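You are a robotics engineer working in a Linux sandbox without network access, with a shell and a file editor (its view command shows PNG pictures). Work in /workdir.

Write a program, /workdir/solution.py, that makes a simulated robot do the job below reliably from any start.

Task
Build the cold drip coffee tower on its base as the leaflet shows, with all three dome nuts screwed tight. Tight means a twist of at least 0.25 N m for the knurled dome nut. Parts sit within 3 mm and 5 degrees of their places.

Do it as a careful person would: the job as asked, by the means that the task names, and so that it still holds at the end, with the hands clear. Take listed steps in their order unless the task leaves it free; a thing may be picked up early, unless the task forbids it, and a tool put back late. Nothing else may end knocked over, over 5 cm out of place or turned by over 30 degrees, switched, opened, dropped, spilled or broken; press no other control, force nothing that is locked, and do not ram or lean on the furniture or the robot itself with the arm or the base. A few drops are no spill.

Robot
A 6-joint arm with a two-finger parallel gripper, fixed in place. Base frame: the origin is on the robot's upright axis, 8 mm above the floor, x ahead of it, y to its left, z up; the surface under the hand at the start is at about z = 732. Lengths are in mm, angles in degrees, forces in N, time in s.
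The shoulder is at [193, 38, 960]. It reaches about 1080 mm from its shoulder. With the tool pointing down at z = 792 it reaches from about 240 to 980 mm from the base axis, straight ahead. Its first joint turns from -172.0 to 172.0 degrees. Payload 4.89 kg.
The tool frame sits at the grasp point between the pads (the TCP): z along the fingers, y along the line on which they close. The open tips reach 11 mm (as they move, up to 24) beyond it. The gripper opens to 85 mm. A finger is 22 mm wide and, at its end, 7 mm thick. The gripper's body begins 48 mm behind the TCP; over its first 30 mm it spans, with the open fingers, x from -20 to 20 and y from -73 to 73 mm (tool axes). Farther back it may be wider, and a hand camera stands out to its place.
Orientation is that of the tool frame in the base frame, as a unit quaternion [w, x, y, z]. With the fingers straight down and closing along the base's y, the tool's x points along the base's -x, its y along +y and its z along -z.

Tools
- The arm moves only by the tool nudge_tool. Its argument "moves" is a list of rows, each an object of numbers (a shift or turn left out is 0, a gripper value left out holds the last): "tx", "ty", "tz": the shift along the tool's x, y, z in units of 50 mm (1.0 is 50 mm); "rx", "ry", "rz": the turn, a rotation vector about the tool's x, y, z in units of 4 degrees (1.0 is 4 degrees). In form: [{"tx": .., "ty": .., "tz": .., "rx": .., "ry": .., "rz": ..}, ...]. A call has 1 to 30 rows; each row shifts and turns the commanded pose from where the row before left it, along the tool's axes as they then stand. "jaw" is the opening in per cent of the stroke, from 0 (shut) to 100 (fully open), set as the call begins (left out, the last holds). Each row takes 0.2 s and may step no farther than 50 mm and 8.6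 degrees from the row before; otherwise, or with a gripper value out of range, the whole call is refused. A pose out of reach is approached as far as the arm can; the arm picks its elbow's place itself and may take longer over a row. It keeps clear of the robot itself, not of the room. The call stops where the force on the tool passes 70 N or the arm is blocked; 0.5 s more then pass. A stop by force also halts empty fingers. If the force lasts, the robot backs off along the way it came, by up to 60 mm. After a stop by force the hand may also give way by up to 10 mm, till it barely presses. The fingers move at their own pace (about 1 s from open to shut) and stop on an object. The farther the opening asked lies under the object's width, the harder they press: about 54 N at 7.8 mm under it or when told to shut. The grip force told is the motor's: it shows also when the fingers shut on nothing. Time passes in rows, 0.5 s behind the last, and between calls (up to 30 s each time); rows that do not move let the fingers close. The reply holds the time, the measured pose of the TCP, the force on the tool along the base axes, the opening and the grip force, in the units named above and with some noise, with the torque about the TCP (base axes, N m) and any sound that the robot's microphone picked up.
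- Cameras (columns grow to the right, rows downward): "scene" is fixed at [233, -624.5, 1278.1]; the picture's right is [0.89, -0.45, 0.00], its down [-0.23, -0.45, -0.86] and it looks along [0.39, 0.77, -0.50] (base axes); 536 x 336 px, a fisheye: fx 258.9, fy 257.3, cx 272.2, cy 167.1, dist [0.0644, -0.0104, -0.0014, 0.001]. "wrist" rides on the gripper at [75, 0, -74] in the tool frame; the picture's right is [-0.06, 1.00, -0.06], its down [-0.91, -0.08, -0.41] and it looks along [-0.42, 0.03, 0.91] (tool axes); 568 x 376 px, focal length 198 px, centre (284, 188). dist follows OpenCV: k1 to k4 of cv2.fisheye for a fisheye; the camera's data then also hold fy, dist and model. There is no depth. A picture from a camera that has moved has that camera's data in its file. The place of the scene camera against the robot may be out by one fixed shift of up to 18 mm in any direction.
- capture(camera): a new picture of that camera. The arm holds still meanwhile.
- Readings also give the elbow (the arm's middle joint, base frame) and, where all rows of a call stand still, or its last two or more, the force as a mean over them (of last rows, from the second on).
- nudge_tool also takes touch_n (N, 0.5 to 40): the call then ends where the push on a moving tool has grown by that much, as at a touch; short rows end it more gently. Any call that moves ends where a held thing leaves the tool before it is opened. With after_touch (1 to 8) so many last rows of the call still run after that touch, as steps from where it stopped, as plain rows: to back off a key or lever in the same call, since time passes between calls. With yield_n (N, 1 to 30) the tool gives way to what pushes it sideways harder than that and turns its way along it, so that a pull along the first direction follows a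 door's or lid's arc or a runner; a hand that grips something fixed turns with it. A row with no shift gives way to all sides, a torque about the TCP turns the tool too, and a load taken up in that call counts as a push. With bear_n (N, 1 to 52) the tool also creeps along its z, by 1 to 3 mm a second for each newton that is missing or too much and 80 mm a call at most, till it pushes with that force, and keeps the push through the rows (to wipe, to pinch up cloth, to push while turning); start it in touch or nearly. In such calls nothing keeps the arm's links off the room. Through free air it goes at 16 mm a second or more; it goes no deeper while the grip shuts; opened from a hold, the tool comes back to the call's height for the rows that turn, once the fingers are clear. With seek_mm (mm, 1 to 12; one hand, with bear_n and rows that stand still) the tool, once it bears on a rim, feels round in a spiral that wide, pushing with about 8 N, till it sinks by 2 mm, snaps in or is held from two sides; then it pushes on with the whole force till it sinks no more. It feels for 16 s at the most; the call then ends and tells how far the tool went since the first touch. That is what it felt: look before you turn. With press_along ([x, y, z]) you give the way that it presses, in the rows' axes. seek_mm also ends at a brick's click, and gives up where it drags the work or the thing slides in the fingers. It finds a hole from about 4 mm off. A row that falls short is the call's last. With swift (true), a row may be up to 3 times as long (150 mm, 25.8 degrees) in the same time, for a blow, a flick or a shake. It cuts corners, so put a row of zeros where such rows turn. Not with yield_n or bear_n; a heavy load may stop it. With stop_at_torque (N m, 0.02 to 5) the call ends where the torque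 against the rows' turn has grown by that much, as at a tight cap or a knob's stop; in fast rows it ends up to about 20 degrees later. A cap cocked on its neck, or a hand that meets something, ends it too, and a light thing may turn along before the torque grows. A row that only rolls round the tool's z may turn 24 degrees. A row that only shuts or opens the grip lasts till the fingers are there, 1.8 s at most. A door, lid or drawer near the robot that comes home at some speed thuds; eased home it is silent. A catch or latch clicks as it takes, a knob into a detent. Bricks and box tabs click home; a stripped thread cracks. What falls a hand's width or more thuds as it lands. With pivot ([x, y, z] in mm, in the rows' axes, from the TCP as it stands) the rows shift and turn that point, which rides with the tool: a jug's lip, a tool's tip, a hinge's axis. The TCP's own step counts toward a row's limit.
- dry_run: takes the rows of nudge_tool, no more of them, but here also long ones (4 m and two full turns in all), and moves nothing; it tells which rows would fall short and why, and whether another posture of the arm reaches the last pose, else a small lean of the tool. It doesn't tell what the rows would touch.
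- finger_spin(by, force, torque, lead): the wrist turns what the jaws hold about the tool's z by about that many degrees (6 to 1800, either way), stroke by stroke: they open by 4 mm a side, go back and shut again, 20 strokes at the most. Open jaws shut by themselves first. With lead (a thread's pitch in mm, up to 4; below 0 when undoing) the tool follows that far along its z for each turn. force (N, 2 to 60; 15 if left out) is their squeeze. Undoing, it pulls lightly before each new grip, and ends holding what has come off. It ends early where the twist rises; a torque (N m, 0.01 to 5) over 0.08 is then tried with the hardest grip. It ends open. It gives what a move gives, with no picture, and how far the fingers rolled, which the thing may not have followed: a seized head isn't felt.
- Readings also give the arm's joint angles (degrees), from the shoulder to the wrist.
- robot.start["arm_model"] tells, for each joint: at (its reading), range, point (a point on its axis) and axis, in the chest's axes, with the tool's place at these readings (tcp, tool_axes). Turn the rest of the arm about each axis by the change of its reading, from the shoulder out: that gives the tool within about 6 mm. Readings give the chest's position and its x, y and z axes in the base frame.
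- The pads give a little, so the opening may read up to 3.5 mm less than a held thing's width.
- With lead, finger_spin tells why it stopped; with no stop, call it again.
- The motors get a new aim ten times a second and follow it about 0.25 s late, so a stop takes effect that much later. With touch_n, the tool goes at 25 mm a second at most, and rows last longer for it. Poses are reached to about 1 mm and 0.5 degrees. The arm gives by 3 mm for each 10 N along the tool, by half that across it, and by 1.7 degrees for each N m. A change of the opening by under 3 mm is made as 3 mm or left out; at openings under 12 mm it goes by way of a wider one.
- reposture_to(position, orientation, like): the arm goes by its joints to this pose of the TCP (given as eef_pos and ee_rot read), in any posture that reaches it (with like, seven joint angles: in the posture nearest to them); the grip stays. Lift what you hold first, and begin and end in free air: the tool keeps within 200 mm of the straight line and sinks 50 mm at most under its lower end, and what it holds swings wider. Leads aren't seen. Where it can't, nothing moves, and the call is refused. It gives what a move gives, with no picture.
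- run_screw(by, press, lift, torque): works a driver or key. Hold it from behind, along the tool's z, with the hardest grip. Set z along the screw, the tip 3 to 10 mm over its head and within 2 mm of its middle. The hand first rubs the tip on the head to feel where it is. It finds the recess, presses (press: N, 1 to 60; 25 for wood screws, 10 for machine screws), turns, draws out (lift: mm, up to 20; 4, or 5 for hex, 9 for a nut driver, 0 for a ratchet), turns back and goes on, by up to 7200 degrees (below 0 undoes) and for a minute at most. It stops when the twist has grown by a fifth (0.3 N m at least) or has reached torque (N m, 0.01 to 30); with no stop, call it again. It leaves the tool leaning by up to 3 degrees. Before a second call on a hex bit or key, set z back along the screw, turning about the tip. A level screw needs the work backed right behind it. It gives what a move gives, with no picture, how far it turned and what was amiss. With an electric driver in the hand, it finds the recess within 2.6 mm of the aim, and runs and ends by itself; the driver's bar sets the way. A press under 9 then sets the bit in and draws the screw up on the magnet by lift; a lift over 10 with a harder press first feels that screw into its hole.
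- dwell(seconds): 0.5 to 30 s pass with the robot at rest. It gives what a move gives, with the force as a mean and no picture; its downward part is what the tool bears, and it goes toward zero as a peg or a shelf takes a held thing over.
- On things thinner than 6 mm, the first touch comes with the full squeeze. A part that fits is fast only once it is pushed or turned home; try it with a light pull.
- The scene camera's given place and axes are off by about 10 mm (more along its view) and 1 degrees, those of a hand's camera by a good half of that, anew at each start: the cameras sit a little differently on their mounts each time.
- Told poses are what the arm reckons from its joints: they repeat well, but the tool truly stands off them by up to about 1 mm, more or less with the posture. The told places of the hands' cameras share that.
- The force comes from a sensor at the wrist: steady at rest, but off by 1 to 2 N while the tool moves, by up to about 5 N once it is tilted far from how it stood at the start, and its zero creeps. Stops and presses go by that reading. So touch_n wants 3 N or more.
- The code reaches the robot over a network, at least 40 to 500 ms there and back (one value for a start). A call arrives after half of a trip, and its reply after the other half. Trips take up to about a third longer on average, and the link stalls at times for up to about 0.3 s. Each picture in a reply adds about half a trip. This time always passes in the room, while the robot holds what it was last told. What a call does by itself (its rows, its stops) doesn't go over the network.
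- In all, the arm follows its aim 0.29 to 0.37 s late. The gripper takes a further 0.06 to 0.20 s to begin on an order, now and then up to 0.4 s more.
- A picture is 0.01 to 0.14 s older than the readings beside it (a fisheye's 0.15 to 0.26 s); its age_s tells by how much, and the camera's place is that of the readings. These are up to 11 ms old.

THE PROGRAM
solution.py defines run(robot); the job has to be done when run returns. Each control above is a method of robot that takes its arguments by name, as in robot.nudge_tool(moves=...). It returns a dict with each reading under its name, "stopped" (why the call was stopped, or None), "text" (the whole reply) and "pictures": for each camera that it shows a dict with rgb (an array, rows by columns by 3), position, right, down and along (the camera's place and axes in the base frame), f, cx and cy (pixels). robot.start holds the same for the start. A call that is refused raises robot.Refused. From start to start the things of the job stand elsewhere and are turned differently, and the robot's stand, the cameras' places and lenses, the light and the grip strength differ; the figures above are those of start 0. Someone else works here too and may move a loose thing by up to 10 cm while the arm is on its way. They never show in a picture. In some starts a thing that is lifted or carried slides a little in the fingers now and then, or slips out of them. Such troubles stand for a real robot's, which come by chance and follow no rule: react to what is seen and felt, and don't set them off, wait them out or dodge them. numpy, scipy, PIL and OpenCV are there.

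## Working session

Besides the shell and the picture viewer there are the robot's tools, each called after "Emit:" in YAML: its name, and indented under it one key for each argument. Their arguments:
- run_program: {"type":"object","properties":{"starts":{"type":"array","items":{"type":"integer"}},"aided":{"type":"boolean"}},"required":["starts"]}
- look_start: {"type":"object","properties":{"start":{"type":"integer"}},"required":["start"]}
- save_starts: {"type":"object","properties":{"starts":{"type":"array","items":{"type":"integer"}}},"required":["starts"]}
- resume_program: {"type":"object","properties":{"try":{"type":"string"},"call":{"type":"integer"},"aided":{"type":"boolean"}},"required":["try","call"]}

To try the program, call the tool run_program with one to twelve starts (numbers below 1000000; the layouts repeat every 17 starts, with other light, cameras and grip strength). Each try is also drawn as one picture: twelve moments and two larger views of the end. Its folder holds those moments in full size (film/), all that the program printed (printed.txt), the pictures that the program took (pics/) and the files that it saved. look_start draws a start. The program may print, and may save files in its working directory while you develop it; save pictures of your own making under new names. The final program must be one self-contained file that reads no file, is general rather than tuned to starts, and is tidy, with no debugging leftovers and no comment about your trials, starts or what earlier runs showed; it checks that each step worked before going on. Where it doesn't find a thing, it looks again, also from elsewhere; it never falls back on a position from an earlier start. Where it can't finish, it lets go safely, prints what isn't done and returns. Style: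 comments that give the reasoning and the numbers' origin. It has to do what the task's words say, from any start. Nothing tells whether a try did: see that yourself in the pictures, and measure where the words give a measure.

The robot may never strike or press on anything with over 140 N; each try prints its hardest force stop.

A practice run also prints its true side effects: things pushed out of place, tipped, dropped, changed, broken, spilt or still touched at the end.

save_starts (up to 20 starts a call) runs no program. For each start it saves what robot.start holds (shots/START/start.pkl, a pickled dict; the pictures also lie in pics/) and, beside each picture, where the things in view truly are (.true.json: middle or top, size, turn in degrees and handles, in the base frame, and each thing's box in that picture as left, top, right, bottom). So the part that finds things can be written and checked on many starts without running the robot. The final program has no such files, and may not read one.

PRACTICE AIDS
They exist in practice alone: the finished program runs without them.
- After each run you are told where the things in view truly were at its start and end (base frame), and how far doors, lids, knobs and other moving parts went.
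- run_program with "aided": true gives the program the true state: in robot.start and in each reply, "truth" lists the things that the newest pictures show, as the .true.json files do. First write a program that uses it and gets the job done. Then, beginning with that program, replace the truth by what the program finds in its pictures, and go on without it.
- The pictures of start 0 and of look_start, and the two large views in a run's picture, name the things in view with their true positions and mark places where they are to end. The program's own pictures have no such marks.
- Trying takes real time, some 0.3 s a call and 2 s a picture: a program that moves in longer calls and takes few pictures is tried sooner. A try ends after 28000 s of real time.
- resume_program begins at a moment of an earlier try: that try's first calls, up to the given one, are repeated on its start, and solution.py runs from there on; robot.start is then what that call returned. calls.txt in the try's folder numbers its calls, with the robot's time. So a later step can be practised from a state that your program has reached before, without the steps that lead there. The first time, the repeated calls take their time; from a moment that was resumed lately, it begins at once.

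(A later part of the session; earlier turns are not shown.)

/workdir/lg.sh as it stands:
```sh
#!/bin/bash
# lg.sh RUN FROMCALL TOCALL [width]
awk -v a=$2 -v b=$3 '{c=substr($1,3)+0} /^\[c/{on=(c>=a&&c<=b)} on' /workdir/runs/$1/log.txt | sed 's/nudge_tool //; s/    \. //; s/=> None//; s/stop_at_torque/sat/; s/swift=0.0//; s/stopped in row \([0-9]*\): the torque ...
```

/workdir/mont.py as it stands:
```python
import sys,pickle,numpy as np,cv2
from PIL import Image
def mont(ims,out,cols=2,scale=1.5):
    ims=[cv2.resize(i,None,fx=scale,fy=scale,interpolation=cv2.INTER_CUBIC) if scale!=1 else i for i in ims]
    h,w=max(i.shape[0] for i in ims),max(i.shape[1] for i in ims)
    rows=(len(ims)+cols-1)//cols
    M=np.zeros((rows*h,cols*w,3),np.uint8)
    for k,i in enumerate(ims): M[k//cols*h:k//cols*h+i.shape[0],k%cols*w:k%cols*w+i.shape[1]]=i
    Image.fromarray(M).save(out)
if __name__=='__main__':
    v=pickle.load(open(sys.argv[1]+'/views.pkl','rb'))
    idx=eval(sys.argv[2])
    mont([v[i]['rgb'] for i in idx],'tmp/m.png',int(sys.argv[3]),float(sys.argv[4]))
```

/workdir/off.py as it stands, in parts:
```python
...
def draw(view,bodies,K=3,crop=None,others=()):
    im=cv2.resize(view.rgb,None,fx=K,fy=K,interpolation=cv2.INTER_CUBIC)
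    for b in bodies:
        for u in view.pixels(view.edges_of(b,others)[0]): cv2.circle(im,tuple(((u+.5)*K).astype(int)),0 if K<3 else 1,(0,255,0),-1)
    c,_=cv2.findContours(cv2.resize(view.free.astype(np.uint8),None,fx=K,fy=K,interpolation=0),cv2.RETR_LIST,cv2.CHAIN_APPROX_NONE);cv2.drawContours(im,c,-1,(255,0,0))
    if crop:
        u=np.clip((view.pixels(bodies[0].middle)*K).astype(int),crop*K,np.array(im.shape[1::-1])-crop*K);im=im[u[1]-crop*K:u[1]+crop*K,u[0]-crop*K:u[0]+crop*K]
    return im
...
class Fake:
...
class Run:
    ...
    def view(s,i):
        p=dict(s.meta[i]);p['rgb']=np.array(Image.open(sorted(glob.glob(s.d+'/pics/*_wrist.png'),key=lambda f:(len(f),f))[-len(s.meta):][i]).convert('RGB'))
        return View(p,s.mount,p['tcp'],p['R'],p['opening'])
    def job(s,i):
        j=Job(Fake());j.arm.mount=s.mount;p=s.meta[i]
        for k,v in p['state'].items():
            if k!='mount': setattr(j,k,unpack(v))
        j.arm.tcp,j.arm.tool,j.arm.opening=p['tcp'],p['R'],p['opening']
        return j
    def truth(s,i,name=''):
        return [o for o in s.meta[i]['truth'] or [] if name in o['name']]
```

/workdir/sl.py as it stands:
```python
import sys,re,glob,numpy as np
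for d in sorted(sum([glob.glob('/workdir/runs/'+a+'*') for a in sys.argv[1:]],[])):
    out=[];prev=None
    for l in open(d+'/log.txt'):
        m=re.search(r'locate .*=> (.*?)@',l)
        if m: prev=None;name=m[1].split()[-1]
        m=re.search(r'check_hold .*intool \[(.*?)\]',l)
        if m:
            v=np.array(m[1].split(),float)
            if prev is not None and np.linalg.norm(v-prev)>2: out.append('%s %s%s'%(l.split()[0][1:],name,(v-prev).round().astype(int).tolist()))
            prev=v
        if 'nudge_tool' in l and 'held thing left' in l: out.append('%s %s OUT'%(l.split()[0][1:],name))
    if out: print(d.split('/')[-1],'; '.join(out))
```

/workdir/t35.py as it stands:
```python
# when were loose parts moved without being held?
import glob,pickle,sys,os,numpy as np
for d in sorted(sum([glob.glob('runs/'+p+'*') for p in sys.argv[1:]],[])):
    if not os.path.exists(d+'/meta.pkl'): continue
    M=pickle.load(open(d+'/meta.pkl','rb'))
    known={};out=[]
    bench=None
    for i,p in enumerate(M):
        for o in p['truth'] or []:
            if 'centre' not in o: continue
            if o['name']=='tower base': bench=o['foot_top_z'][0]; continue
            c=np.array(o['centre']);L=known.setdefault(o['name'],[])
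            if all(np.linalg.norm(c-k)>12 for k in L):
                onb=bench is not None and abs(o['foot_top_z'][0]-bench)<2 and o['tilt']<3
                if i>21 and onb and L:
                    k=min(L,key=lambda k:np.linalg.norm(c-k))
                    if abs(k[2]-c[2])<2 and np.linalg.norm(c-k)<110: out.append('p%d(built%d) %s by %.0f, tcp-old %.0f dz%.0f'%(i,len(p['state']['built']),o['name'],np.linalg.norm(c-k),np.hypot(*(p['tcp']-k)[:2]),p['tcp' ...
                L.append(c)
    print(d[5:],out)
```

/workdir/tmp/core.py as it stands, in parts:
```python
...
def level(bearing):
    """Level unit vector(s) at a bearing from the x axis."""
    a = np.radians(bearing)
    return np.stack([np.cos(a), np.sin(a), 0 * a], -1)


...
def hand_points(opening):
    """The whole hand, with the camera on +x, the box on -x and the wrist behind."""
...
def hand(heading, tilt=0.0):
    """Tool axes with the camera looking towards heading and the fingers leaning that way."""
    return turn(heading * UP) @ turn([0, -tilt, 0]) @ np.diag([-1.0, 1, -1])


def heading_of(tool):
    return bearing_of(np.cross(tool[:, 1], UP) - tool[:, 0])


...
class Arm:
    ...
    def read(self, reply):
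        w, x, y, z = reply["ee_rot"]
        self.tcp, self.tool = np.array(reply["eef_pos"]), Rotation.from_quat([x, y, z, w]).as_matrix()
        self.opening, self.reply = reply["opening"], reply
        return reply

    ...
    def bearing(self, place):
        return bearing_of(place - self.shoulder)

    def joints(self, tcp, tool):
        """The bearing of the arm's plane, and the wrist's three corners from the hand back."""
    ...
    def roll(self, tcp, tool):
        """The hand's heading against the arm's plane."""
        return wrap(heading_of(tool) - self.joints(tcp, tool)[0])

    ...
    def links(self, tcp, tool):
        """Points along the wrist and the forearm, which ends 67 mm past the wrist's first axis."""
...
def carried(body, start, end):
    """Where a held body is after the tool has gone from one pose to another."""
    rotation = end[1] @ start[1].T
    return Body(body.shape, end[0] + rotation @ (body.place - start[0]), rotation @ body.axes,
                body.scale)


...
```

```bash
cd /workdir && python3 - <<'E'
from off import *
r=Run('034_start73')
for i in range(157,181):
    print(i,r.meta[i]['call'],r.meta[i]['tcp'],[(o['centre'],o['yaw']) for o in r.truth(i,'tower base')],[(o['centre'],o['tilt']) for o in r.truth(i,'tower shelf')][:1])
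ims=[]
for i in (97,98,101,102):
    j=r.job(i+1); v=r.view(i); ims.append(draw(v,[carried(*j.held,(v.tcp,v.tool))] if j.held else [j.base],2))
mont(ims,'tmp/m.png',2,0.8)
E
./lg.sh 034_start73 412 424 200 | grep moves; python3 t35.py 034
```

```text
157 407 [ 827.2  -65.9 1039.4] [([827.0, -66.0, 854.0], -143.0)] [([810.0, -67.0, 947.0], 11)]
158 410 [827.3 -65.7 998.7] [([827.0, -66.0, 854.0], -143.0)] [([810.0, -67.0, 947.0], 11)]
159 412 [821. -65. 998.] [([827.0, -66.0, 854.0], -143.0)] [([810.0, -67.0, 947.0], 11)]
160 414 [956.  -67.9 805.4] [([827.0, -66.0, 854.0], -143.0)] [([810.0, -67.0, 947.0], 11)]
161 416 [915.2 -62.3 804.3] [([827.0, -66.0, 854.0], -143.0)] [([810.0, -67.0, 947.0], 11)]
162 419 [ 319.4 -343.1 1038.7] [] [([804.0, -69.0, 938.0], 0)]
163 421 [ 436.3 -207.9 1039.5] [] [([804.0, -69.0, 938.0], 0)]
164 423 [ 488.7  -36.5 1039.2] [] [([804.0, -69.0, 938.0], 0)]
165 425 [ 466.4  140.8 1039.6] [] [([804.0, -69.0, 938.0], 0)]
166 427 [ 373.6  293.7 1039.3] [] [([804.0, -69.0, 938.0], 0)]
167 429 [ 711.2  546.8 1039.3] [] [([804.0, -69.0, 938.0], 0)]
168 431 [ 869.3  256.2 1041. ] [] [([804.0, -69.0, 938.0], 0)]
169 433 [ 814.  -391.2 1041.2] [] [([804.0, -69.0, 938.0], 0)]
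170 435 [ 607.2 -650.5 1039.8] [] [([804.0, -69.0, 938.0], 0)]
171 437 [ 827.2  -65.4 1038.3] [([820.0, -67.0, 854.0], -142.0)] [([804.0, -69.0, 938.0], 0)]
172 439 [ 827.4  -65.6 1038.6] [([820.0, -67.0, 854.0], -142.0)] [([804.0, -69.0, 938.0], 0)]
173 441 [ 774.4    7.6 1038.3] [([820.0, -67.0, 854.0], -142.0)] [([804.0, -69.0, 938.0], 0)]
174 443 [ 737.6  -58.2 1038.6] [([820.0, -67.0, 854.0], -142.0)] [([804.0, -69.0, 938.0], 0)]
175 445 [ 763.9 -129.4 1038.9] [([820.0, -67.0, 854.0], -142.0)] [([804.0, -69.0, 938.0], 0)]
176 447 [ 827.2  -65.1 1039. ] [([820.0, -67.0, 854.0], -142.0)] [([804.0, -69.0, 938.0], 0)]
177 449 [ 827.4  -65.3 1039.2] [([820.0, -67.0, 854.0], -142.0)] [([804.0, -69.0, 938.0], 0)]
178 451 [ 827.4  -65.6 1039.2] [([820.0, -67.0, 854.0], -142.0)] [([804.0, -69.0, 938.0], 0)]
179 454 [820.1 -66.8 999.4] [([820.0, -67.0, 854.0], -142.0)] [([804.0, -69.0, 938.0], 0)]
180 456 [814.2 -66.2 998.3] [([820.0, -67.0, 854.0], -142.0)] [([804.0, -69.0, 938.0], 0)]
[c413 p159 t929] moves=20 -> [956.0 -67.9 805.4] F [-0.1 -0.5 0.2] T [0.06 -0.03 0.0] o 33.2 0.1 
[c415 p160 t935] moves=20 -> [915.2 -62.3 804.3] F [0.6 -0.8 0.0] T [0.1 0.07 -0.04] o 33.2 0.1 
[c417 p161 t948] moves=15 -> [885.7 -59.4 944.1] F [0.5 -1.3 -0.1] T [0.16 0.04 -0.07] o 33.2 0.0 
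[c418 p161 t954] moves=29 -> [319.4 -343.1 1038.7] F [0.2 -0.2 -0.2] T [0.04 0.02 -0.01] o 33.2 0.0 
[c420 p162 t958] moves=11 -> [436.3 -207.9 1039.5] F [0.5 -0.9 -0.3] T [0.13 0.05 0.0] o 33.2 0.0 
[c422 p163 t962] moves=11 -> [488.7 -36.5 1039.2] F [0.0 -0.1 -0.4] T [0.01 -0.02 -0.01] o 33.2 0.1 
[c424 p164 t966] moves=15 -> [466.4 140.8 1039.6] F [0.7 -0.5 -0.1] T [0.1 0.08 0.0] o 33.2 0.0 
034_start73 []
034_start74 ['p94(built8) tower shelf by 12, tcp-old 84 dz21']
034_start75 []
034_start76 []
034_start77 ['p30(built1) tower shelf by 60, tcp-old 16 dz50']
034_start78 []
034_start79 []
034_start80 []
034_start81 ['p57(built4) drip spreader by 70, tcp-old 1 dz52']
034_start82 []
034_start83 ['p30(built1) tower shelf by 56, tcp-old 17 dz52']
```

View /workdir/tmp/m.png

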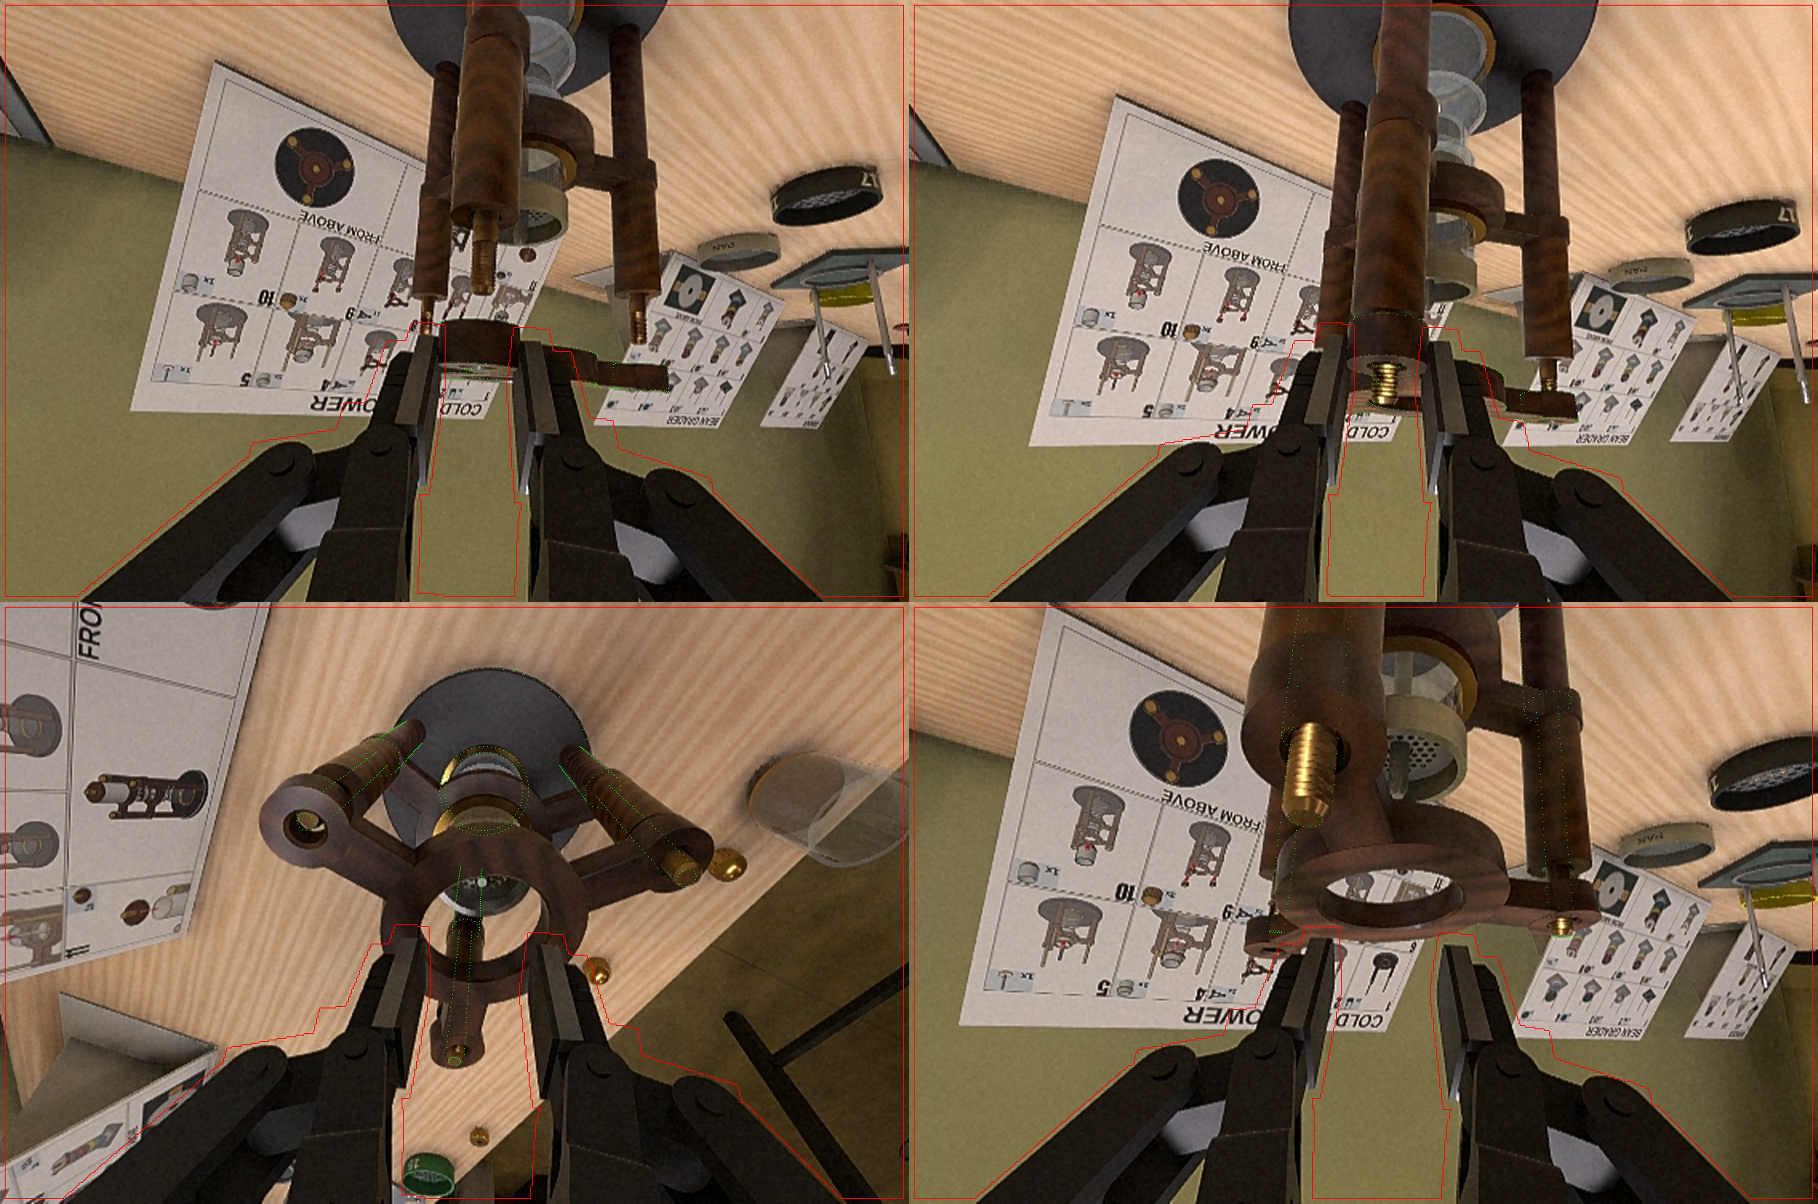

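```bash
cd /workdir && cat > t44.py <<'E'
import glob,re,sys,numpy as np,collections
np.set_printoptions(suppress=True,precision=2,linewidth=200)
R=collections.defaultdict(list)
def err(l): return np.array([float(x) for x in re.search(r'err\[(.*?)\]',l)[1].split()])
for d in sorted(sum([glob.glob('runs/'+p+'*') for p in sys.argv[1:]],[])):
    try: L=open(d+'/log.txt').read().split('\n')
    except: continue
    g=None
    for i,l in enumerate(L):
        m=re.search(r'\] take  => True grip\(h(\S+) t(\S+) w(\S+)\)',l)
        if m:
            g=[float(x) for x in m.groups()]; n=0
            loc=[x for x in L[max(i-16,0):i] if '] locate' in x and 'err' in x]
        if g and '] check_hold' in l and 'err' in l and 'recheck_base' in L[i+1] and 'err' in L[i+1] and len(loc)>=2:
            n+=1
            if n==2:
                name=re.search(r'None (.*?)@',l)[1]
                p=np.array([float(x) for x in re.search(r'@\[(.*?)\]',l)[1].split()])
                t=np.array(eval(re.search(r'-> (\[.*?\])',L[i-1])[1]))
                u=(p-t)[:2]; u/=np.linalg.norm(u)+1e-9; v=np.array([-u[1],u[0]])
                h=np.array([np.cos(np.radians(g[0])),np.sin(np.radians(g[0]))])
                e,b=err(l),err(L[i+1])
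                if name=='shelf' and abs(e).max()<6: R[('eye' if g[2]>20 else 'ring', 0 if abs(g[1])<15 else 20*np.sign(g[1]) if abs(g[1])<33 else 40*np.sign(g[1]))].append([err(loc[-2])[:2]@h,e[:2]@u,b[:2]@u,(e-b)[:2]@u,(e-b)[:2]@v])
                g=None
for k,v in sorted(R.items()): v=np.array(v); print(k,len(v),'mean',v.mean(0),'sd',v.std(0))
E
python3 t44.py 028 029 03; ./lg.sh 034_start83 520 540 220
```

```text
('eye', 0) 16 mean [ 0.03 -0.01  0.31 -0.32 -0.41] sd [0.53 0.63 0.49 0.73 0.85]
('eye', np.float64(20.0)) 19 mean [-0.14 -0.02  0.68 -0.69 -0.16] sd [0.57 0.65 0.69 1.05 0.92]
('eye', np.float64(40.0)) 10 mean [-0.08  0.86 -0.07  0.93  0.1 ] sd [0.4  0.86 0.57 0.94 0.81]
('ring', 0) 80 mean [ 0.09 -0.05 -0.   -0.04 -0.09] sd [0.55 0.64 0.61 0.49 0.57]
[c521 p157 t1081] moves=14 -> [760.8 -243.2 1021.0] F [-1.0 -0.1 -1.3] T [-0.01 -0.16 0.02] o 44.1 0.2 
[c522 p158 t1081] recheck_base => True base@[ 825.01 -205.48 736.99] lean0.0 yaw-26.10 err[ 0. 0.5 -0. ] tilt0 m0.54
[c522 p158 t1081] seen? dome nut@[ 766.69 -245.89 943.13] lean0.2 err[0.7 0.1 1.1] tilt0 m0.72
[c522 p158 t1081] on_tower => dome nut@[ 766.69 -245.89 943.13] lean0.2 err[0.7 0.1 1.1] tilt0 rel [-32.1 -57.4 191.22] off [ 0.75 -0.67 1.64]
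[c522 p158 t1081] add_part 
[c522 p158 t1081] MARK add_part 522 built 11
[c522 p158 t1081] plan => (38.14 grip(h125 t-52 w26.3) -86.10) 
[c523 p158 t1085] moves=2 jaw=49.71 -> [760.8 -243.2 1021.0] F [-1.1 -0.3 -1.4] T [0.01 -0.17 0.02] o 44.1 0.0 
[c524 p158 t1090] moves=21 -> [971.6 -76.7 805.6] F [-1.0 -0.6 -1.8] T [0.07 -0.12 0.02] o 44.1 0.0 
[c526 p159 t1094] moves=20 -> [1051.0 -68.0 896.9] F [-0.5 -0.9 -0.1] T [0.12 -0.01 0.08] o 44.1 0.1 
[c527 p160 t1094] seen? dome nut@[1061.39 -84.9 737.16] lean0.0 err[-0.6 0.1 0.2] tilt0 m0.88
[c527 p160 t1094] locate => dome nut@[1061.39 -84.9 737.16] lean0.0 err[-0.6 0.1 0.2] tilt0 
[c527 p160 t1094] forget_gone => () 
[c528 p160 t1096] moves=6 -> [1055.9 -76.6 791.4] F [-0.8 -1.1 0.3] T [0.16 -0.02 0.15] o 44.1 0.1 
[c529 p160 t1098] moves=7 touch_n=5.0 -> [1056.4 -77.6 762.7] F [0.0 -0.9 -0.6] T [0.07 0.01 0.04] o 44.1 0.0 
[c530 p161 t1098] seen? dome nut@[1061.43 -85.56 736.73] lean0.0 err[-0.6 -0.6 -0.3] tilt0 m1.25
[c530 p161 t1098] locate => dome nut@[1061.43 -85.56 736.73] lean0.0 err[-0.6 -0.6 -0.3] tilt0 
[c531 p161 t1100] moves=2 jaw=0.0 -> [1056.3 -77.6 762.8] F [-0.2 -0.9 -0.6] T [0.04 0.02 0.03] o 26.2 59.8 
[c533 p162 t1103] moves=8 -> [1056.4 -77.7 792.4] F [0.2 -1.3 -1.2] T [0.12 0.02 0.05] o 26.2 60.3 
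[c534 p163 t1103] check_hold dome nut@[1061.66 -85.2 766.76] lean0.1 err[-0.3 -0.2 0.8] tilt0 m0.83 intool [-14.6 0. 23. ]
[c534 p163 t1103] take => True grip(h125 t-52 w26.3)
[c534 p163 t1103] MARK put 534 built 11
[c535 p163 t1110] moves=30 -> [612.5 -69.1 1257.0] F [-1.1 -2.5 -2.4] T [0.13 0.03 -0.11] o 26.2 59.6 
[c536 p163 t1116] moves=28 -> [820.5 -142.9 1007.6] F [-2.1 -0.8 -4.1] T [0.41 -0.17 -0.21] o 26.2 59.6 
[c537 p164 t1116] check_hold dome nut@[ 819.86 -131.55 980.03] lean7.8 err[-0.1 2.5 -1. ] tilt0 m0.97 intool [-14.7 0. 25.9]
[c537 p164 t1116] recheck_base => False base@[ 825.01 -205.48 736.99] lean0.0 yaw-26.10 err[ 0. 0.5 -0. ] tilt0 m0.00
[c537 p164 t1116] recheck_base => False base@[ 825.01 -205.48 736.99] lean0.0 yaw-26.10 err[ 0. 0.5 -0. ] tilt0 m0.00
[c537 p164 t1116] !! put Setback: the base is no longer where it was
[c537 p164 t1116] !! add_part Setback: the base is no longer where it was
[c538 p164 t1132] moves=30 -> [1038.8 43.0 1008.1] F [-1.2 -1.1 -1.3] T [0.13 -0.12 0.15] o 25.9 59.5 
[c539 p164 t1136] moves=13 -> [1055.1 61.4 791.0] F [-0.3 -0.4 -1.2] T [0.06 -0.01 0.04] o 25.9 59.3 
[c540 p165 t1136] check_hold dome nut@[1060.73 57.88 758.37] lean1.8 err[-0.3 -0.1 -3.6] tilt8 m0.87 intool [-18. 0.2 28. ]
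```

```bash
cd /workdir && ./lg.sh 034_start83 660 670 200; echo ...; ./lg.sh 034_start83 700 790 200 | grep -v "moves=" | grep -v "seen?" | cut -c1-170;  ./lg.sh 034_start83 784 791 200; python3 sl.py 034 | tail
```

```text
[c660 p197 t1399] moves=4 -> [907.6 178.8 838.7] F [-0.9 -0.4 -1.4] T [0.05 -0.13 0.02] o 78.4 0.0 
[c661 p197 t1401] moves=9 touch_n=5.0 -> [907.2 179.2 800.7] F [-1.1 -1.2 -1.2] T [0.16 -0.15 0.03] o 78.4 0.1 
[c662 p198 t1401] seen? water vessel@[906.97 179.3 736.93] lean0.0 err[-0. 0.3 -0.1] tilt0 m0.66
[c662 p198 t1401] locate => water vessel@[906.97 179.3 736.93] lean0.0 err[-0. 0.3 -0.1] tilt0 
[c663 p198 t1403] moves=2 jaw=0.0 -> [907.2 179.2 801.0] F [-0.8 -1.0 -1.2] T [0.14 -0.12 0.03] o 61.9 58.0 
[c665 p199 t1406] moves=8 -> [907.4 179.4 830.8] F [-0.9 -1.0 -3.8] T [0.13 -0.13 -0.01] o 61.9 57.7 
[c666 p200 t1406] check_hold water vessel@[907.31 179.64 766.71] lean0.0 err[0.3 0.6 0.7] tilt0 m0.40 intool [ 0. 0.2 64.1]
[c666 p200 t1406] take => True grip(h12 t0 w62.5)
[c666 p200 t1406] MARK put 666 built 12
[c667 p200 t1407] moves=30 -> [907.2 179.5 932.7] F [-0.9 -1.1 -2.2] T [0.15 -0.11 -0.01] o 38.8 1.8 stopped in row 5: the held thing left the tool; the commanded pose is now the measured one 
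[c667 p200 t1407] !! put Setback: stopped on the way: stopped in row 5: the held thing left the tool; the commanded pose is now the measured one
[c667 p200 t1407] !! add_part Setback: stopped on the way: stopped in row 5: the held thing left the tool; the commanded pose is now the measured one
[c668 p200 t1415] moves=6 -> [907.4 179.5 826.7] F [-0.5 -0.9 -1.2] T [0.11 -0.06 0.01] o 0.0 48.4 
[c669 p201 t1415] !! check_hold Setback: the water vessel has slipped out of the fingers
[c669 p201 t1415] !! set_down Setback: the water vessel has slipped out of the fingers
[c669 p201 t1415] !! back_off Setback: the water vessel has slipped out of the fingers
[c670 p201 t1418] moves=8 -> [907.0 179.5 886.2] F [-1.0 -0.8 -2.0] T [0.1 -0.13 -0.01] o 0.0 48.3 
[c670 p201 t1418] back_off 
...
[c705 p218 t1482] recheck_base => True base@[ 825.35 -204.93 736.84] lean0.0 yaw-26.01 err[ 0.3 0.1 -0.2] tilt0 m0.64
[c705 p218 t1482] survey (1.30) => (17) 
 base base@[ 825.35 -204.93 736.84] lean0.0 yaw-26.01 err[ 0.3 0.1 -0.2] tilt0 k1.078 mount [-1.3 4.71 -6.51 0.16 0.79 -0.09]
[c710 p220 t1503] recheck_base => True base@[ 825.11 -205.08 737.01] lean0.0 yaw-25.81 err[ 0.1 -0.1 0. ] tilt0 m0.60
[c710 p220 t1503] on_tower 
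[c710 p220 t1503] forget_gone => () 
[c714 p222 t1515] identify => () 
[c718 p224 t1526] identify => ((0.31 water vessel@[912.51 150.41 767.94] lean90.0 err[-6.5 40.4 41.9] tilt90)) 
[c723 p226 t1543] identify => () 
[c723 p226 t1543] seek_lost => (water vessel@[912.51 150.41 767.94] lean90.0 err[-6.5 40.4 41.9] tilt90) 
[c723 p226 t1543] find_parts 
 lid@[ 662.81 -141.77 737.02] lean0.0 err[0.8 1.2 0. ] tilt0
 water vessel@[912.51 150.41 767.94] lean90.0 err[-6.5 40.4 41.9] tilt90
[c723 p226 t1543] MARK add_part 723 built 12
[c723 p226 t1543] plan => (inf None None) 
[c728 p228 t1564] locate => water vessel@[912.85 150.71 767.6 ] lean90.0 err[-6.1 40.7 41.6] tilt90 
[c728 p228 t1564] plan => (32.65 grip(h98 t18 w62.5) 105.00) 
[c733 p230 t1578] locate => water vessel@[912.73 150.41 767.3 ] lean90.0 err[-6.3 40.4 41.3] tilt90 
[c733 p230 t1578] forget_gone => () 
[c736 p231 t1583] locate => water vessel@[913.08 150.27 767.94] lean90.0 err[-5.9 40.3 41.9] tilt90 
[c740 p233 t1587] check_hold water vessel@[912.78 149.7 798.36] lean90.4 err[-6.2 39.7 43.4] tilt90 m0.50 intool [-34.6 0. 24.3]
[c740 p233 t1587] take => True grip(h98 t18 w62.5)
[c742 p234 t1591] check_hold water vessel@[916.82 115.74 761.46] lean9.3 err[-2.2 6.7 7.5] tilt9 m0.33 intool [-34.6 0. 24.3]
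[c744 p234 t1594] lower => 25.16 
[c750 p236 t1604] identify => ((0.46 water vessel@[921.35 91.82 736.94] lean0.0 err[ 0.3 0.8 -0.1] tilt0)) 
[c750 p236 t1604] set_down 
[c750 p236 t1604] set_aside (water vessel@[912.85 150.71 767.6 ] lean90.0 err[-8.1 59.7 30.6] tilt0 ()) 
[c750 p236 t1604] make_way (water vessel@[912.51 150.41 767.94] lean90.0 err[-8.5 59.4 30.9] tilt0) 
[c750 p236 t1604] plan => (12.53 grip(h6 t0 w62.5) -15.81) 
[c755 p238 t1616] locate => water vessel@[921.43 92.03 737.2 ] lean0.0 err[0.4 1. 0.2] tilt0 
[c755 p238 t1616] forget_gone => () 
[c758 p239 t1620] locate => water vessel@[921.12 91.62 737.1 ] lean0.0 err[0.1 0.6 0.1] tilt0 
[c762 p241 t1624] check_hold water vessel@[921.15 92.44 766.8 ] lean0.1 err[0.2 0.4 0.8] tilt0 m0.36 intool [ 0.5 0.2 63.5]
[c762 p241 t1624] take => True grip(h6 t0 w62.5)
[c762 p241 t1624] MARK put 762 built 12
[c764 p242 t1630] check_hold water vessel@[ 826.18 -205.94 981.1 ] lean0.2 err[0.2 0.1 1.1] tilt0 m0.33 intool [ 0.5 0.2 63.5]
[c764 p242 t1630] recheck_base => True base@[ 825.06 -205.07 737. ] lean0.0 yaw-26.11 err[ 0.1 -0.1 0. ] tilt0 m0.46
[c766 p243 t1632] check_hold water vessel@[ 825.53 -205.12 951.21] lean0.3 err[-0.5 0.9 1.2] tilt0 m0.48 intool [ 0.5 0.2 63.5]
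[c766 p243 t1632] recheck_base => True base@[ 825.34 -204.66 737.01] lean0.0 yaw-26.33 err[0.3 0.3 0. ] tilt0 m0.53
[c770 p243 t1640] lower => 1.38 
[c770 p243 t1640] put => True 
[c776 p245 t1650] recheck_base => True base@[ 825.15 -204.93 737. ] lean0.0 yaw-26.20 err[ 0.1 0.1 -0. ] tilt0 m0.41
[c776 p245 t1650] on_tower => water vessel@[ 826.58 -204.75 927.37] lean0.1 err[0.6 0.3 0.4] tilt0 rel [ 1.14 0.72 176.59] off [0.62 0.8 0.96]
[c776 p245 t1650] add_part 
[c776 p245 t1650] MARK add_part 776 built 13
[c776 p245 t1650] plan => (12.52 grip(h-18 t0 w19.4) -16.20) 
[c781 p247 t1663] locate => lid@[ 662.4 -142.36 736.47] lean0.0 err[ 0.4 0.6 -0.5] tilt0 
[c781 p247 t1663] forget_gone => () 
[c784 p248 t1666] locate => lid@[ 662.58 -142.36 736.13] lean0.0 err[ 0.6 0.6 -0.9] tilt0 
[c788 p250 t1670] check_hold lid@[ 662.55 -142.3 765.97] lean0.0 err[ 0.5 0.7 -0. ] tilt0 m0.62 intool [-0.5 0.2 38.2]
[c788 p250 t1670] take => True grip(h-18 t0 w19.4)
[c788 p250 t1670] MARK put 788 built 13
[c789 p250 t1673] !! put Setback: stopped on the way: stopped in row 9: the held thing left the tool; the commanded pose is now the measured one
[c789 p250 t1673] !! add_part Setback: stopped on the way: stopped in row 9: the held thing left the tool; the commanded pose is now the measured one
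[c790 p250 t1675] back_off 
[c784 p248 t1666] seen? lid@[ 662.58 -142.36 736.13] lean0.0 err[ 0.6 0.6 -0.9] tilt0 m0.79
[c784 p248 t1666] locate => lid@[ 662.58 -142.36 736.13] lean0.0 err[ 0.6 0.6 -0.9] tilt0 
[c785 p248 t1668] moves=2 jaw=0.0 -> [662.0 -142.4 774.7] F [-1.1 -0.9 -1.4] T [0.12 -0.16 0.02] o 18.9 59.4 
[c787 p249 t1670] moves=8 -> [662.1 -142.3 804.2] F [-1.0 -0.6 -2.1] T [0.07 -0.14 -0.01] o 18.9 60.1 
[c788 p250 t1670] check_hold lid@[ 662.55 -142.3 765.97] lean0.0 err[ 0.5 0.7 -0. ] tilt0 m0.62 intool [-0.5 0.2 38.2]
[c788 p250 t1670] take => True grip(h-18 t0 w19.4)
[c788 p250 t1670] MARK put 788 built 13
[c789 p250 t1673] moves=20 -> [661.2 -142.3 1028.3] F [-1.4 -1.1 -1.7] T [0.13 -0.2 0.0] o 0.0 45.3 stopped in row 9: the held thing left the tool; the commanded pose is now the measured one {'heard':
[c789 p250 t1673] !! put Setback: stopped on the way: stopped in row 9: the held thing left the tool; the commanded pose is now the measured one
[c789 p250 t1673] !! add_part Setback: stopped on the way: stopped in row 9: the held thing left the tool; the commanded pose is now the measured one
[c790 p250 t1675] moves=8 -> [661.1 -142.3 1088.4] F [-0.1 -1.4 -1.7] T [0.19 -0.01 0.0] o 0.0 48.4 
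[c790 p250 t1675] back_off 
[c791 p250 t1679] moves=17 -> [400.7 -365.3 1040.0] F [-0.9 -1.0 -1.1] T [0.13 -0.12 0.02] o 0.0 48.4 
034_start73 c277 shelf[-9, -1, -8]; c280 shelf[-7, -2, -10]; c284 shelf[-6, -2, -12]
034_start77 c410 nut OUT
034_start78 c157 spreader[0, 0, -5]
034_start79 c270 shelf[-4, 3, -11]; c274 shelf[-1, 0, -8]
034_start80 c162 spreader[0, 0, -2]
034_start82 c361 nut OUT; c557 vessel[0, 0, 3]
034_start83 c537 nut[0, 0, 3]; c540 nut[-3, 0, 2]; c667 vessel OUT; c789 lid OUT
```

```bash
cd /workdir && ./lg.sh 034_start83 737 747 200; ./lg.sh 034_start79 266 282 200;  ./lg.sh 034_start74 255 290 200 | grep -v "seen?"
```

```text
[c737 p231 t1585] moves=2 jaw=0.0 -> [918.4 109.8 781.0] F [-0.9 -1.0 -1.3] T [0.05 -0.13 -0.03] o 61.9 57.9 
[c739 p232 t1587] moves=8 -> [918.6 109.7 810.7] F [-1.2 -1.1 -3.9] T [0.21 -0.16 -0.06] o 61.9 57.8 
[c740 p233 t1587] check_hold water vessel@[912.78 149.7 798.36] lean90.4 err[-6.2 39.7 43.4] tilt90 m0.50 intool [-34.6 0. 24.3]
[c740 p233 t1587] take => True grip(h98 t18 w62.5)
[c741 p233 t1591] moves=15 -> [915.7 121.6 803.3] F [0.8 -1.6 -2.8] T [0.06 0.04 -0.04] o 61.9 58.0 {'out of reach approached as far as the arm can': "row 13 (row 13: the arm would meet the robot's bo
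[c742 p234 t1591] check_hold water vessel@[916.82 115.74 761.46] lean9.3 err[-2.2 6.7 7.5] tilt9 m0.33 intool [-34.6 0. 24.3]
[c743 p234 t1593] moves=7 touch_n=4.0 -> [915.9 121.4 802.6] F [0.9 -1.8 -2.2] T [0.12 0.07 -0.04] o 61.9 58.1 
[c744 p234 t1594] moves=7 touch_n=4.0 -> [915.9 121.4 802.5] F [0.9 -1.7 -2.0] T [0.12 0.08 -0.04] o 61.9 57.7 {'out of reach approached as far as the arm can': "row 1 (row 1: the arm would meet the r
[c744 p234 t1594] lower => 25.16 
[c745 p234 t1595] moves=2 jaw=86.84 -> [916.1 121.4 803.0] F [0.8 -2.3 -0.3] T [0.14 0.06 -0.02] o 74.5 0.0 
[c746 p234 t1597] moves=6 -> [915.9 121.3 844.7] F [-0.3 -3.5 -0.9] T [0.15 -0.03 0.15] o 74.5 0.0 
[c747 p234 t1601] moves=14 -> [918.3 111.1 862.0] F [-1.2 -0.4 -2.1] T [0.05 -0.16 0.0] o 74.5 0.0 
[c266 p97 t570] check_hold shelf@[ 967.06 -142.93 957.65] lean0.4 yaw-12.68 err[-1.7 -0.1 0.6] tilt1 m0.76 intool [-60. -3.2 48.6]
[c266 p97 t570] recheck_base => True base@[ 965.91 -143.52 740.38] lean0.0 yaw106.12 err[-0.1 -0.5 -0.6] tilt0 m0.77
[c267 p97 t572] moves=3 -> [944.2 -74.6 980.3] F [2.1 -0.2 0.3] T [0.12 0.35 -0.05] o 22.8 49.7 
[c268 p97 t574] moves=9 touch_n=5.0 -> [944.7 -74.6 971.7] F [2.0 -0.2 1.0] T [-0.05 0.2 -0.09] o 22.8 49.5 
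[c269 p97 t576] moves=6 touch_n=5.0 -> [944.9 -73.8 958.4] F [2.4 -0.4 1.0] T [0.08 0.04 0.04] o 22.4 49.3 TOUCH 6
[c269 p97 t576] lower => 8.78 
[c270 p98 t576] check_hold shelf@[ 969.5 -141.78 942.62] lean10.0 yaw-10.19 err[ 0.7 0. 14.6] tilt10 m0.71 intool [-63.8 0.2 37.5]
[c270 p98 t576] recheck_base => True base@[ 966.22 -143.55 740.36] lean0.0 yaw106.18 err[ 0.2 -0.5 -0.6] tilt0 m0.78
[c271 p98 t579] moves=4 -> [946.2 -77.9 959.7] F [0.9 0.2 -0.1] T [0.11 0.17 -0.02] o 22.4 49.7 
[c272 p98 t580] moves=3 touch_n=5.0 -> [946.0 -77.6 953.6] F [-0.3 2.0 1.1] T [0.21 0.22 -0.14] o 22.4 49.8 
[c273 p98 t582] moves=10 touch_n=5.0 -> [946.2 -77.5 951.8] F [1.2 0.0 1.0] T [0.11 0.22 0.0] o 22.8 49.8 TOUCH 7
[c273 p98 t582] lower => 2.06 
[c274 p99 t582] check_hold shelf@[ 965.36 -143.52 931.19] lean6.2 yaw-14.61 err[-0.6 0.6 9.2] tilt6 m0.63 intool [-65.2 -0.3 29.9]
[c274 p99 t582] recheck_base => True base@[ 966.23 -143.59 740.45] lean0.0 yaw106.27 err[ 0.2 -0.6 -0.5] tilt0 m0.79
[c275 p99 t585] moves=4 -> [946.9 -80.1 953.6] F [0.4 2.3 1.9] T [-0.06 0.15 -0.18] o 22.8 50.0 
[c276 p99 t588] moves=13 touch_n=12.0 -> [946.5 -80.3 950.4] F [1.2 0.4 1.4] T [0.11 0.09 -0.01] o 22.8 50.1 TOUCH 13
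[c276 p99 t588] lower => 0.76 
[c276 p99 t588] put => True 
[c277 p99 t590] moves=2 jaw=37.37 -> [946.5 -80.3 950.5] F [0.7 -0.2 0.2] T [0.07 0.11 0.0] o 31.5 0.0 
[c278 p99 t591] moves=4 -> [942.8 -80.5 968.8] F [1.2 -0.2 -0.1] T [0.06 0.16 -0.01] o 31.5 0.1 
[c279 p99 t595] moves=16 -> [923.5 -136.9 989.7] F [0.7 0.2 -0.3] T [0.0 0.12 0.0] o 31.5 0.0 
[c281 p100 t599] moves=14 -> [963.5 -136.8 989.0] F [1.4 -0.1 0.3] T [0.05 0.22 -0.04] o 31.5 0.0 
[c282 p101 t599] recheck_base => True base@[ 965.65 -143.08 740.48] lean0.0 yaw106.40 err[-0.3 -0.1 -0.5] tilt0 m0.67
[c282 p101 t599] seen? shelf@[ 965.9 -143.59 922.06] lean0.1 yaw106.83 err[-0. 0.5 0.1] tilt0 m0.62
[c282 p101 t599] on_tower => shelf@[ 965.9 -143.59 922.06] lean0.1 yaw106.83 err[-0. 0.5 0.1] tilt0 rel [ -0.55 0.03 177.94] off [ 0.13 -0.55 0.24]
[c282 p101 t599] add_part 
[c282 p101 t599] MARK add_part 282 built 9
[c282 p101 t599] plan_tow => (0 grip(h26 t45 w18.4) (42)) 
[c256 p89 t498] moves=13 -> [845.3 -37.2 988.3] F [1.1 0.4 -0.1] T [-0.07 0.16 0.0] o 29.7 0.1 
[c257 p90 t498] recheck_base => True base@[907.27 -61.9 743.69] lean0.0 yaw38.75 err[-0.7 1.1 -0.3] tilt0 m0.65
[c257 p90 t498] on_tower => pillar@[845.67 -37.19 861.83] lean0.1 err[-0.3 0.8 -1.2] tilt0 rel [-32.38 57.45 117.36] off [ 0.3 0.62 -0.34]
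[c257 p90 t498] add_part 
[c257 p90 t498] MARK add_part 257 built 8
[c257 p90 t498] plan => (28.20 grip(h-16 t26 w24.2) -29.25) 
[c258 p90 t502] moves=2 jaw=47.19 -> [845.4 -37.2 988.3] F [1.1 0.3 -0.2] T [-0.06 0.14 0.0] o 40.2 0.0 
[c259 p90 t507] moves=24 -> [966.5 129.6 799.6] F [0.4 0.1 -0.5] T [-0.04 0.07 0.04] o 40.2 0.0 
[c261 p91 t512] moves=21 -> [1048.0 145.5 826.9] F [0.6 0.1 -1.2] T [-0.03 0.02 -0.02] o 40.2 0.1 
[c262 p92 t512] locate => shelf@[1058.54 142.13 743.37] lean0.0 yaw51.72 err[-0.2 0.7 -0.6] tilt0 
[c262 p92 t512] forget_gone => () 
[c263 p92 t515] moves=8 -> [985.8 154.0 788.5] F [0.4 0.4 -0.8] T [-0.08 0.0 0.0] o 40.2 0.1 
[c264 p92 t517] moves=5 touch_n=5.0 -> [986.0 154.2 771.0] F [0.3 0.3 -0.9] T [-0.07 0.01 0.03] o 40.2 0.0 
[c265 p93 t517] locate => shelf@[1058.9 141.69 743.34] lean0.0 yaw51.62 err[ 0.1 0.3 -0.7] tilt0 
[c266 p93 t518] moves=3 -> [985.9 154.2 770.9] F [0.0 0.4 -0.9] T [-0.08 -0.02 0.03] o 40.2 0.0 
[c267 p93 t520] moves=2 jaw=0.0 -> [985.2 153.3 770.8] F [0.1 0.2 -0.9] T [-0.04 0.01 0.03] o 22.4 33.2 
[c269 p94 t522] moves=8 -> [984.7 153.3 801.0] F [0.7 -0.1 -1.8] T [-0.01 0.06 -0.01] o 22.4 32.6 
[c270 p95 t522] check_hold shelf@[1056.8 131.05 773.91] lean0.5 yaw43.24 err[ 0.5 -0.1 -0.1] tilt1 m0.88 intool [-56. -1.3 57.3]
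[c270 p95 t522] take => True grip(h-16 t26 w24.2)
[c270 p95 t522] MARK put 270 built 8
[c271 p95 t528] moves=19 -> [837.3 -33.2 1001.2] F [0.4 0.2 -1.6] T [-0.04 0.01 0.0] o 22.4 32.9 
[c272 p96 t528] check_hold shelf@[907.16 -61.2 973.6 ] lean0.1 yaw38.59 err[ 0.5 -0.6 -1.4] tilt0 m0.80 intool [-56. -1.3 57.3]
[c272 p96 t528] recheck_base => True base@[907.82 -61.89 743.45] lean0.1 yaw38.74 err[-0.2 1.1 -0.6] tilt0 m0.75
[c273 p96 t529] moves=3 -> [837.9 -33.7 986.5] F [0.8 0.2 -2.0] T [-0.04 0.02 0.02] o 22.4 32.6 
[c274 p97 t529] check_hold shelf@[907.76 -61.7 958.9 ] lean0.1 yaw38.59 err[ 1.1 -1.1 -1.1] tilt0 m0.82 intool [-56. -1.3 57.3]
[c274 p97 t529] recheck_base => True base@[907.9 -61.74 743.37] lean0.1 yaw38.69 err[-0.1 1.3 -0.6] tilt0 m0.76
[c275 p97 t531] moves=3 -> [837.7 -33.9 980.5] F [0.4 -0.1 -2.2] T [-0.03 -0.01 0.02] o 22.4 33.0 
[c276 p97 t533] moves=9 touch_n=5.0 -> [837.9 -33.9 970.3] F [0.7 0.2 -1.4] T [-0.04 0.05 -0.01] o 22.4 32.9 
[c277 p97 t535] moves=6 touch_n=5.0 -> [837.9 -34.0 953.6] F [0.3 -0.2 -1.2] T [-0.06 0.03 0.01] o 22.4 33.2 
[c278 p97 t538] moves=10 touch_n=5.0 -> [838.1 -34.6 950.1] F [0.7 0.3 -0.6] T [-0.06 0.01 -0.01] o 22.4 32.9 TOUCH 9
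[c278 p97 t538] lower => 0.08 
[c278 p97 t538] put => True 
[c279 p97 t539] moves=2 jaw=36.9 -> [838.1 -34.6 950.1] F [0.5 0.8 -1.1] T [-0.12 0.02 -0.03] o 31.5 0.1 
[c280 p97 t540] moves=4 -> [838.1 -34.6 969.9] F [0.3 0.1 -1.7] T [-0.05 -0.03 0.0] o 31.5 0.0 
[c281 p97 t544] moves=15 -> [907.1 -61.6 989.4] F [0.5 0.3 -0.5] T [-0.06 0.08 -0.01] o 31.5 0.0 
[c283 p98 t548] moves=14 -> [898.7 -56.8 987.9] F [0.3 -0.3 -1.7] T [0.0 -0.05 0.01] o 31.5 0.1 
[c284 p99 t548] recheck_base => True base@[907.26 -61.76 743.68] lean0.0 yaw38.89 err[-0.7 0.2 -0.3] tilt0 m0.64
[c284 p99 t548] on_tower => shelf@[907.36 -61.06 922.45] lean0.1 yaw38.89 err[-0. 0.5 -0.5] tilt0 rel [ 0.56 0.59 177.62] off [ 0.07 0.81 -0.08]
[c284 p99 t548] add_part 
[c284 p99 t548] MARK add_part 284 built 9
[c284 p99 t548] plan_tow => (0 grip(h-21 t45 w18.1) (12)) 
[c285 p99 t552] moves=2 jaw=49.49 -> [898.7 -56.9 987.9] F [0.5 -0.2 -1.9] T [-0.01 -0.03 0.0] o 42.3 0.0 
[c286 p99 t554] moves=8 -> [836.4 -34.5 980.0] F [0.2 0.8 -1.7] T [-0.1 -0.12 -0.04] o 42.3 0.0 
[c287 p99 t561] moves=30 touch_n=5.0 -> [836.5 -34.6 836.2] F [0.2 0.5 -1.6] T [-0.07 -0.08 0.0] o 42.3 0.1 
[c288 p99 t562] moves=2 touch_n=5.0 -> [836.2 -34.5 831.0] F [0.4 0.3 -1.9] T [-0.1 -0.14 0.02] o 42.3 0.1 
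[c289 p99 t564] moves=2 jaw=0.0 -> [836.2 -34.4 831.1] F [0.6 1.1 -1.8] T [-0.28 -0.11 -0.07] o 17.8 33.0 
[c290 p99 t568] moves=14 touch_n=35.0 -> [806.7 -67.6 831.7] F [2.9 3.7 -1.0] T [0.0 -0.11 0.12] o 17.8 33.1 
```

```bash
cd /workdir && grep -h "c741 .*nudge" runs/034_start83/log.txt | cut -c100-900; grep -c "would meet" runs/0[23]*/log.txt | grep -v ":0"; grep -h "out of reach" runs/03*/log.txt | grep -o "(row [0-9]*: [^;)]*" | sed 's/row [0-9]*//' | sed 's/[0-9.]\+/N/g' | sort | uniq -c; python3 - <<'E'
from off import *
r=Run('034_start83'); j=r.job(234); a=j.arm
print(a.tcp,heading_of(a.tool),np.degrees(np.arccos(-a.tool[2,2])),a.roll(*a.pose),a.joints(*a.pose))
L=a.links(*a.pose); H=a.tcp+hand_points(62)@a.tool.T
d=np.linalg.norm(L[:,None]-H[None],axis=2); print(d.min(1).round(0))
print(np.linalg.norm(L[:20,None]-L[None,35:],axis=2).min())
E
```

```text
.04, -0.04] o 61.9 58.0  {'out of reach, approached as far as the arm can': "row 13 (row 13: the arm would meet the robot's body; short by 1.0 mm and 7.0 degrees)"} 
runs/027_start24/log.txt:1
runs/034_start83/log.txt:2
      2 (: the arm would meet the robot's body
[915.7 121.6 803.3] 104.6743566301271 63.02043800835616 91.15429578158069 (np.float64(13.52006084854639), array([862.87, 330.77, 913.12]), array([765.69, 307.4 , 910.88]), array([797.02, 177.09, 910.88]))
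[446. 424. 402. 380. 358. 336. 313. 291. 269. 247. 226. 204. 182. 160. 139. 117.  96.  76.  58.  41.  64.  64.  69.  70.  67.  65.  63.  67.  75.  75.  60.  49.  44.  48.  59.  75.  61.  49.  41.
  39.]
116.04303232601481
```

```bash
cd /workdir && grep -h "would meet" runs/027_start24/log.txt | cut -c1-500; python3 - <<'E'
from off import *
r=Run('034_start83'); j=r.job(234); a=j.arm
P=hand_points(62)
for p in ([915,121,803],[600,0,790]):
  p=np.array(p,float)
  print(p, 'roll', list(range(-180,180,20)))
  for t in (-73,-66,-60,-52,-45,45,52,60,66,73):
    row=[]
    for s in range(-180,180,20):
        tool=hand(a.bearing(p)+s,t); L=a.links(p,tool)[:20]; H=p+P@tool.T
        row.append(int(np.linalg.norm(L[:,None]-H[None],axis=2).min()))
    print(t,row)
L=a.links(*a.pose)[:20]; H=a.tcp+P@a.tool.T
d=np.linalg.norm(L[:,None]-H[None],axis=2); print(P[d.min(0).argmin()])
pl=a.joints(*a.pose)[0]; print('fold',np.degrees(np.arccos(a.tool[:,2]@-level(pl+90))))
print(Fake.start['arm_model']['range'])
E
```

```text
[c251 p96 t501]     . nudge_tool moves=30 -> [319.2, 50.7, 799.7] F [-1.0, 0.1, 0.5] T [-0.01, -0.12, -0.01] o 31.3 0.0  {'out of reach, approached as far as the arm can': "row 17 (row 17: the arm would meet the robot's body; short by 29.0 mm and 0.0 degrees)"} 
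[915. 121. 803.] roll [-180, -160, -140, -120, -100, -80, -60, -40, -20, 0, 20, 40, 60, 80, 100, 120, 140, 160]
-73 [143, 164, 178, 177, 176, 176, 164, 152, 140, 100, 59, 33, 18, 2, 21, 60, 99, 123]
-66 [144, 162, 172, 172, 172, 174, 164, 153, 141, 103, 66, 39, 25, 6, 28, 50, 94, 125]
-60 [143, 158, 167, 168, 168, 171, 163, 152, 141, 106, 71, 46, 31, 14, 39, 51, 92, 126]
-52 [139, 152, 160, 162, 162, 166, 160, 151, 141, 111, 78, 56, 41, 23, 57, 62, 94, 125]
-45 [135, 146, 153, 156, 156, 159, 157, 149, 140, 116, 85, 64, 50, 32, 71, 72, 99, 123]
45 [130, 120, 108, 91, 64, 71, 72, 99, 123, 135, 146, 153, 156, 156, 159, 157, 149, 140]
52 [131, 119, 102, 84, 56, 57, 62, 94, 125, 139, 152, 160, 162, 162, 166, 160, 151, 141]
60 [130, 111, 94, 79, 51, 39, 51, 92, 126, 143, 158, 167, 168, 168, 171, 163, 152, 141]
66 [130, 106, 89, 74, 47, 28, 50, 94, 125, 144, 162, 172, 172, 172, 174, 164, 153, 141]
73 [125, 99, 82, 69, 47, 21, 60, 95, 123, 143, 164, 178, 177, 176, 176, 164, 152, 140]
[600.   0. 790.] roll [-180, -160, -140, -120, -100, -80, -60, -40, -20, 0, 20, 40, 60, 80, 100, 120, 140, 160]
-73 [127, 164, 184, 174, 168, 162, 154, 146, 136, 116, 89, 62, 30, 2, 26, 57, 80, 96]
-66 [133, 166, 181, 171, 164, 158, 151, 142, 133, 122, 94, 65, 26, 2, 31, 64, 92, 104]
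-60 [139, 166, 178, 168, 161, 155, 148, 140, 130, 120, 98, 66, 26, 11, 39, 65, 100, 112]
-52 [144, 165, 170, 163, 157, 151, 144, 136, 127, 118, 103, 67, 25, 21, 54, 72, 111, 123]
-45 [146, 160, 163, 158, 153, 147, 140, 133, 125, 116, 105, 68, 31, 30, 68, 80, 116, 129]
45 [116, 107, 92, 70, 55, 68, 80, 116, 129, 146, 160, 163, 158, 153, 147, 140, 133, 125]
52 [118, 108, 91, 64, 46, 54, 72, 111, 123, 144, 165, 170, 163, 157, 151, 144, 136, 127]
60 [120, 109, 93, 59, 37, 39, 65, 100, 112, 139, 166, 178, 168, 161, 155, 148, 140, 130]
66 [122, 111, 96, 59, 32, 31, 64, 92, 104, 133, 166, 181, 171, 164, 158, 151, 142, 133]
73 [125, 113, 97, 62, 31, 26, 57, 80, 96, 127, 164, 184, 174, 168, 162, 154, 146, 136]
[  20.   44. -110.]
fold 26.986887004173077
[[-170.0, 170.0], [-95.0, 112.0], [0.0, 0.0], [2.0, 164.0], [-66.0, 273.0], [-170.0, 170.0], [-175.0, 175.0]]
```

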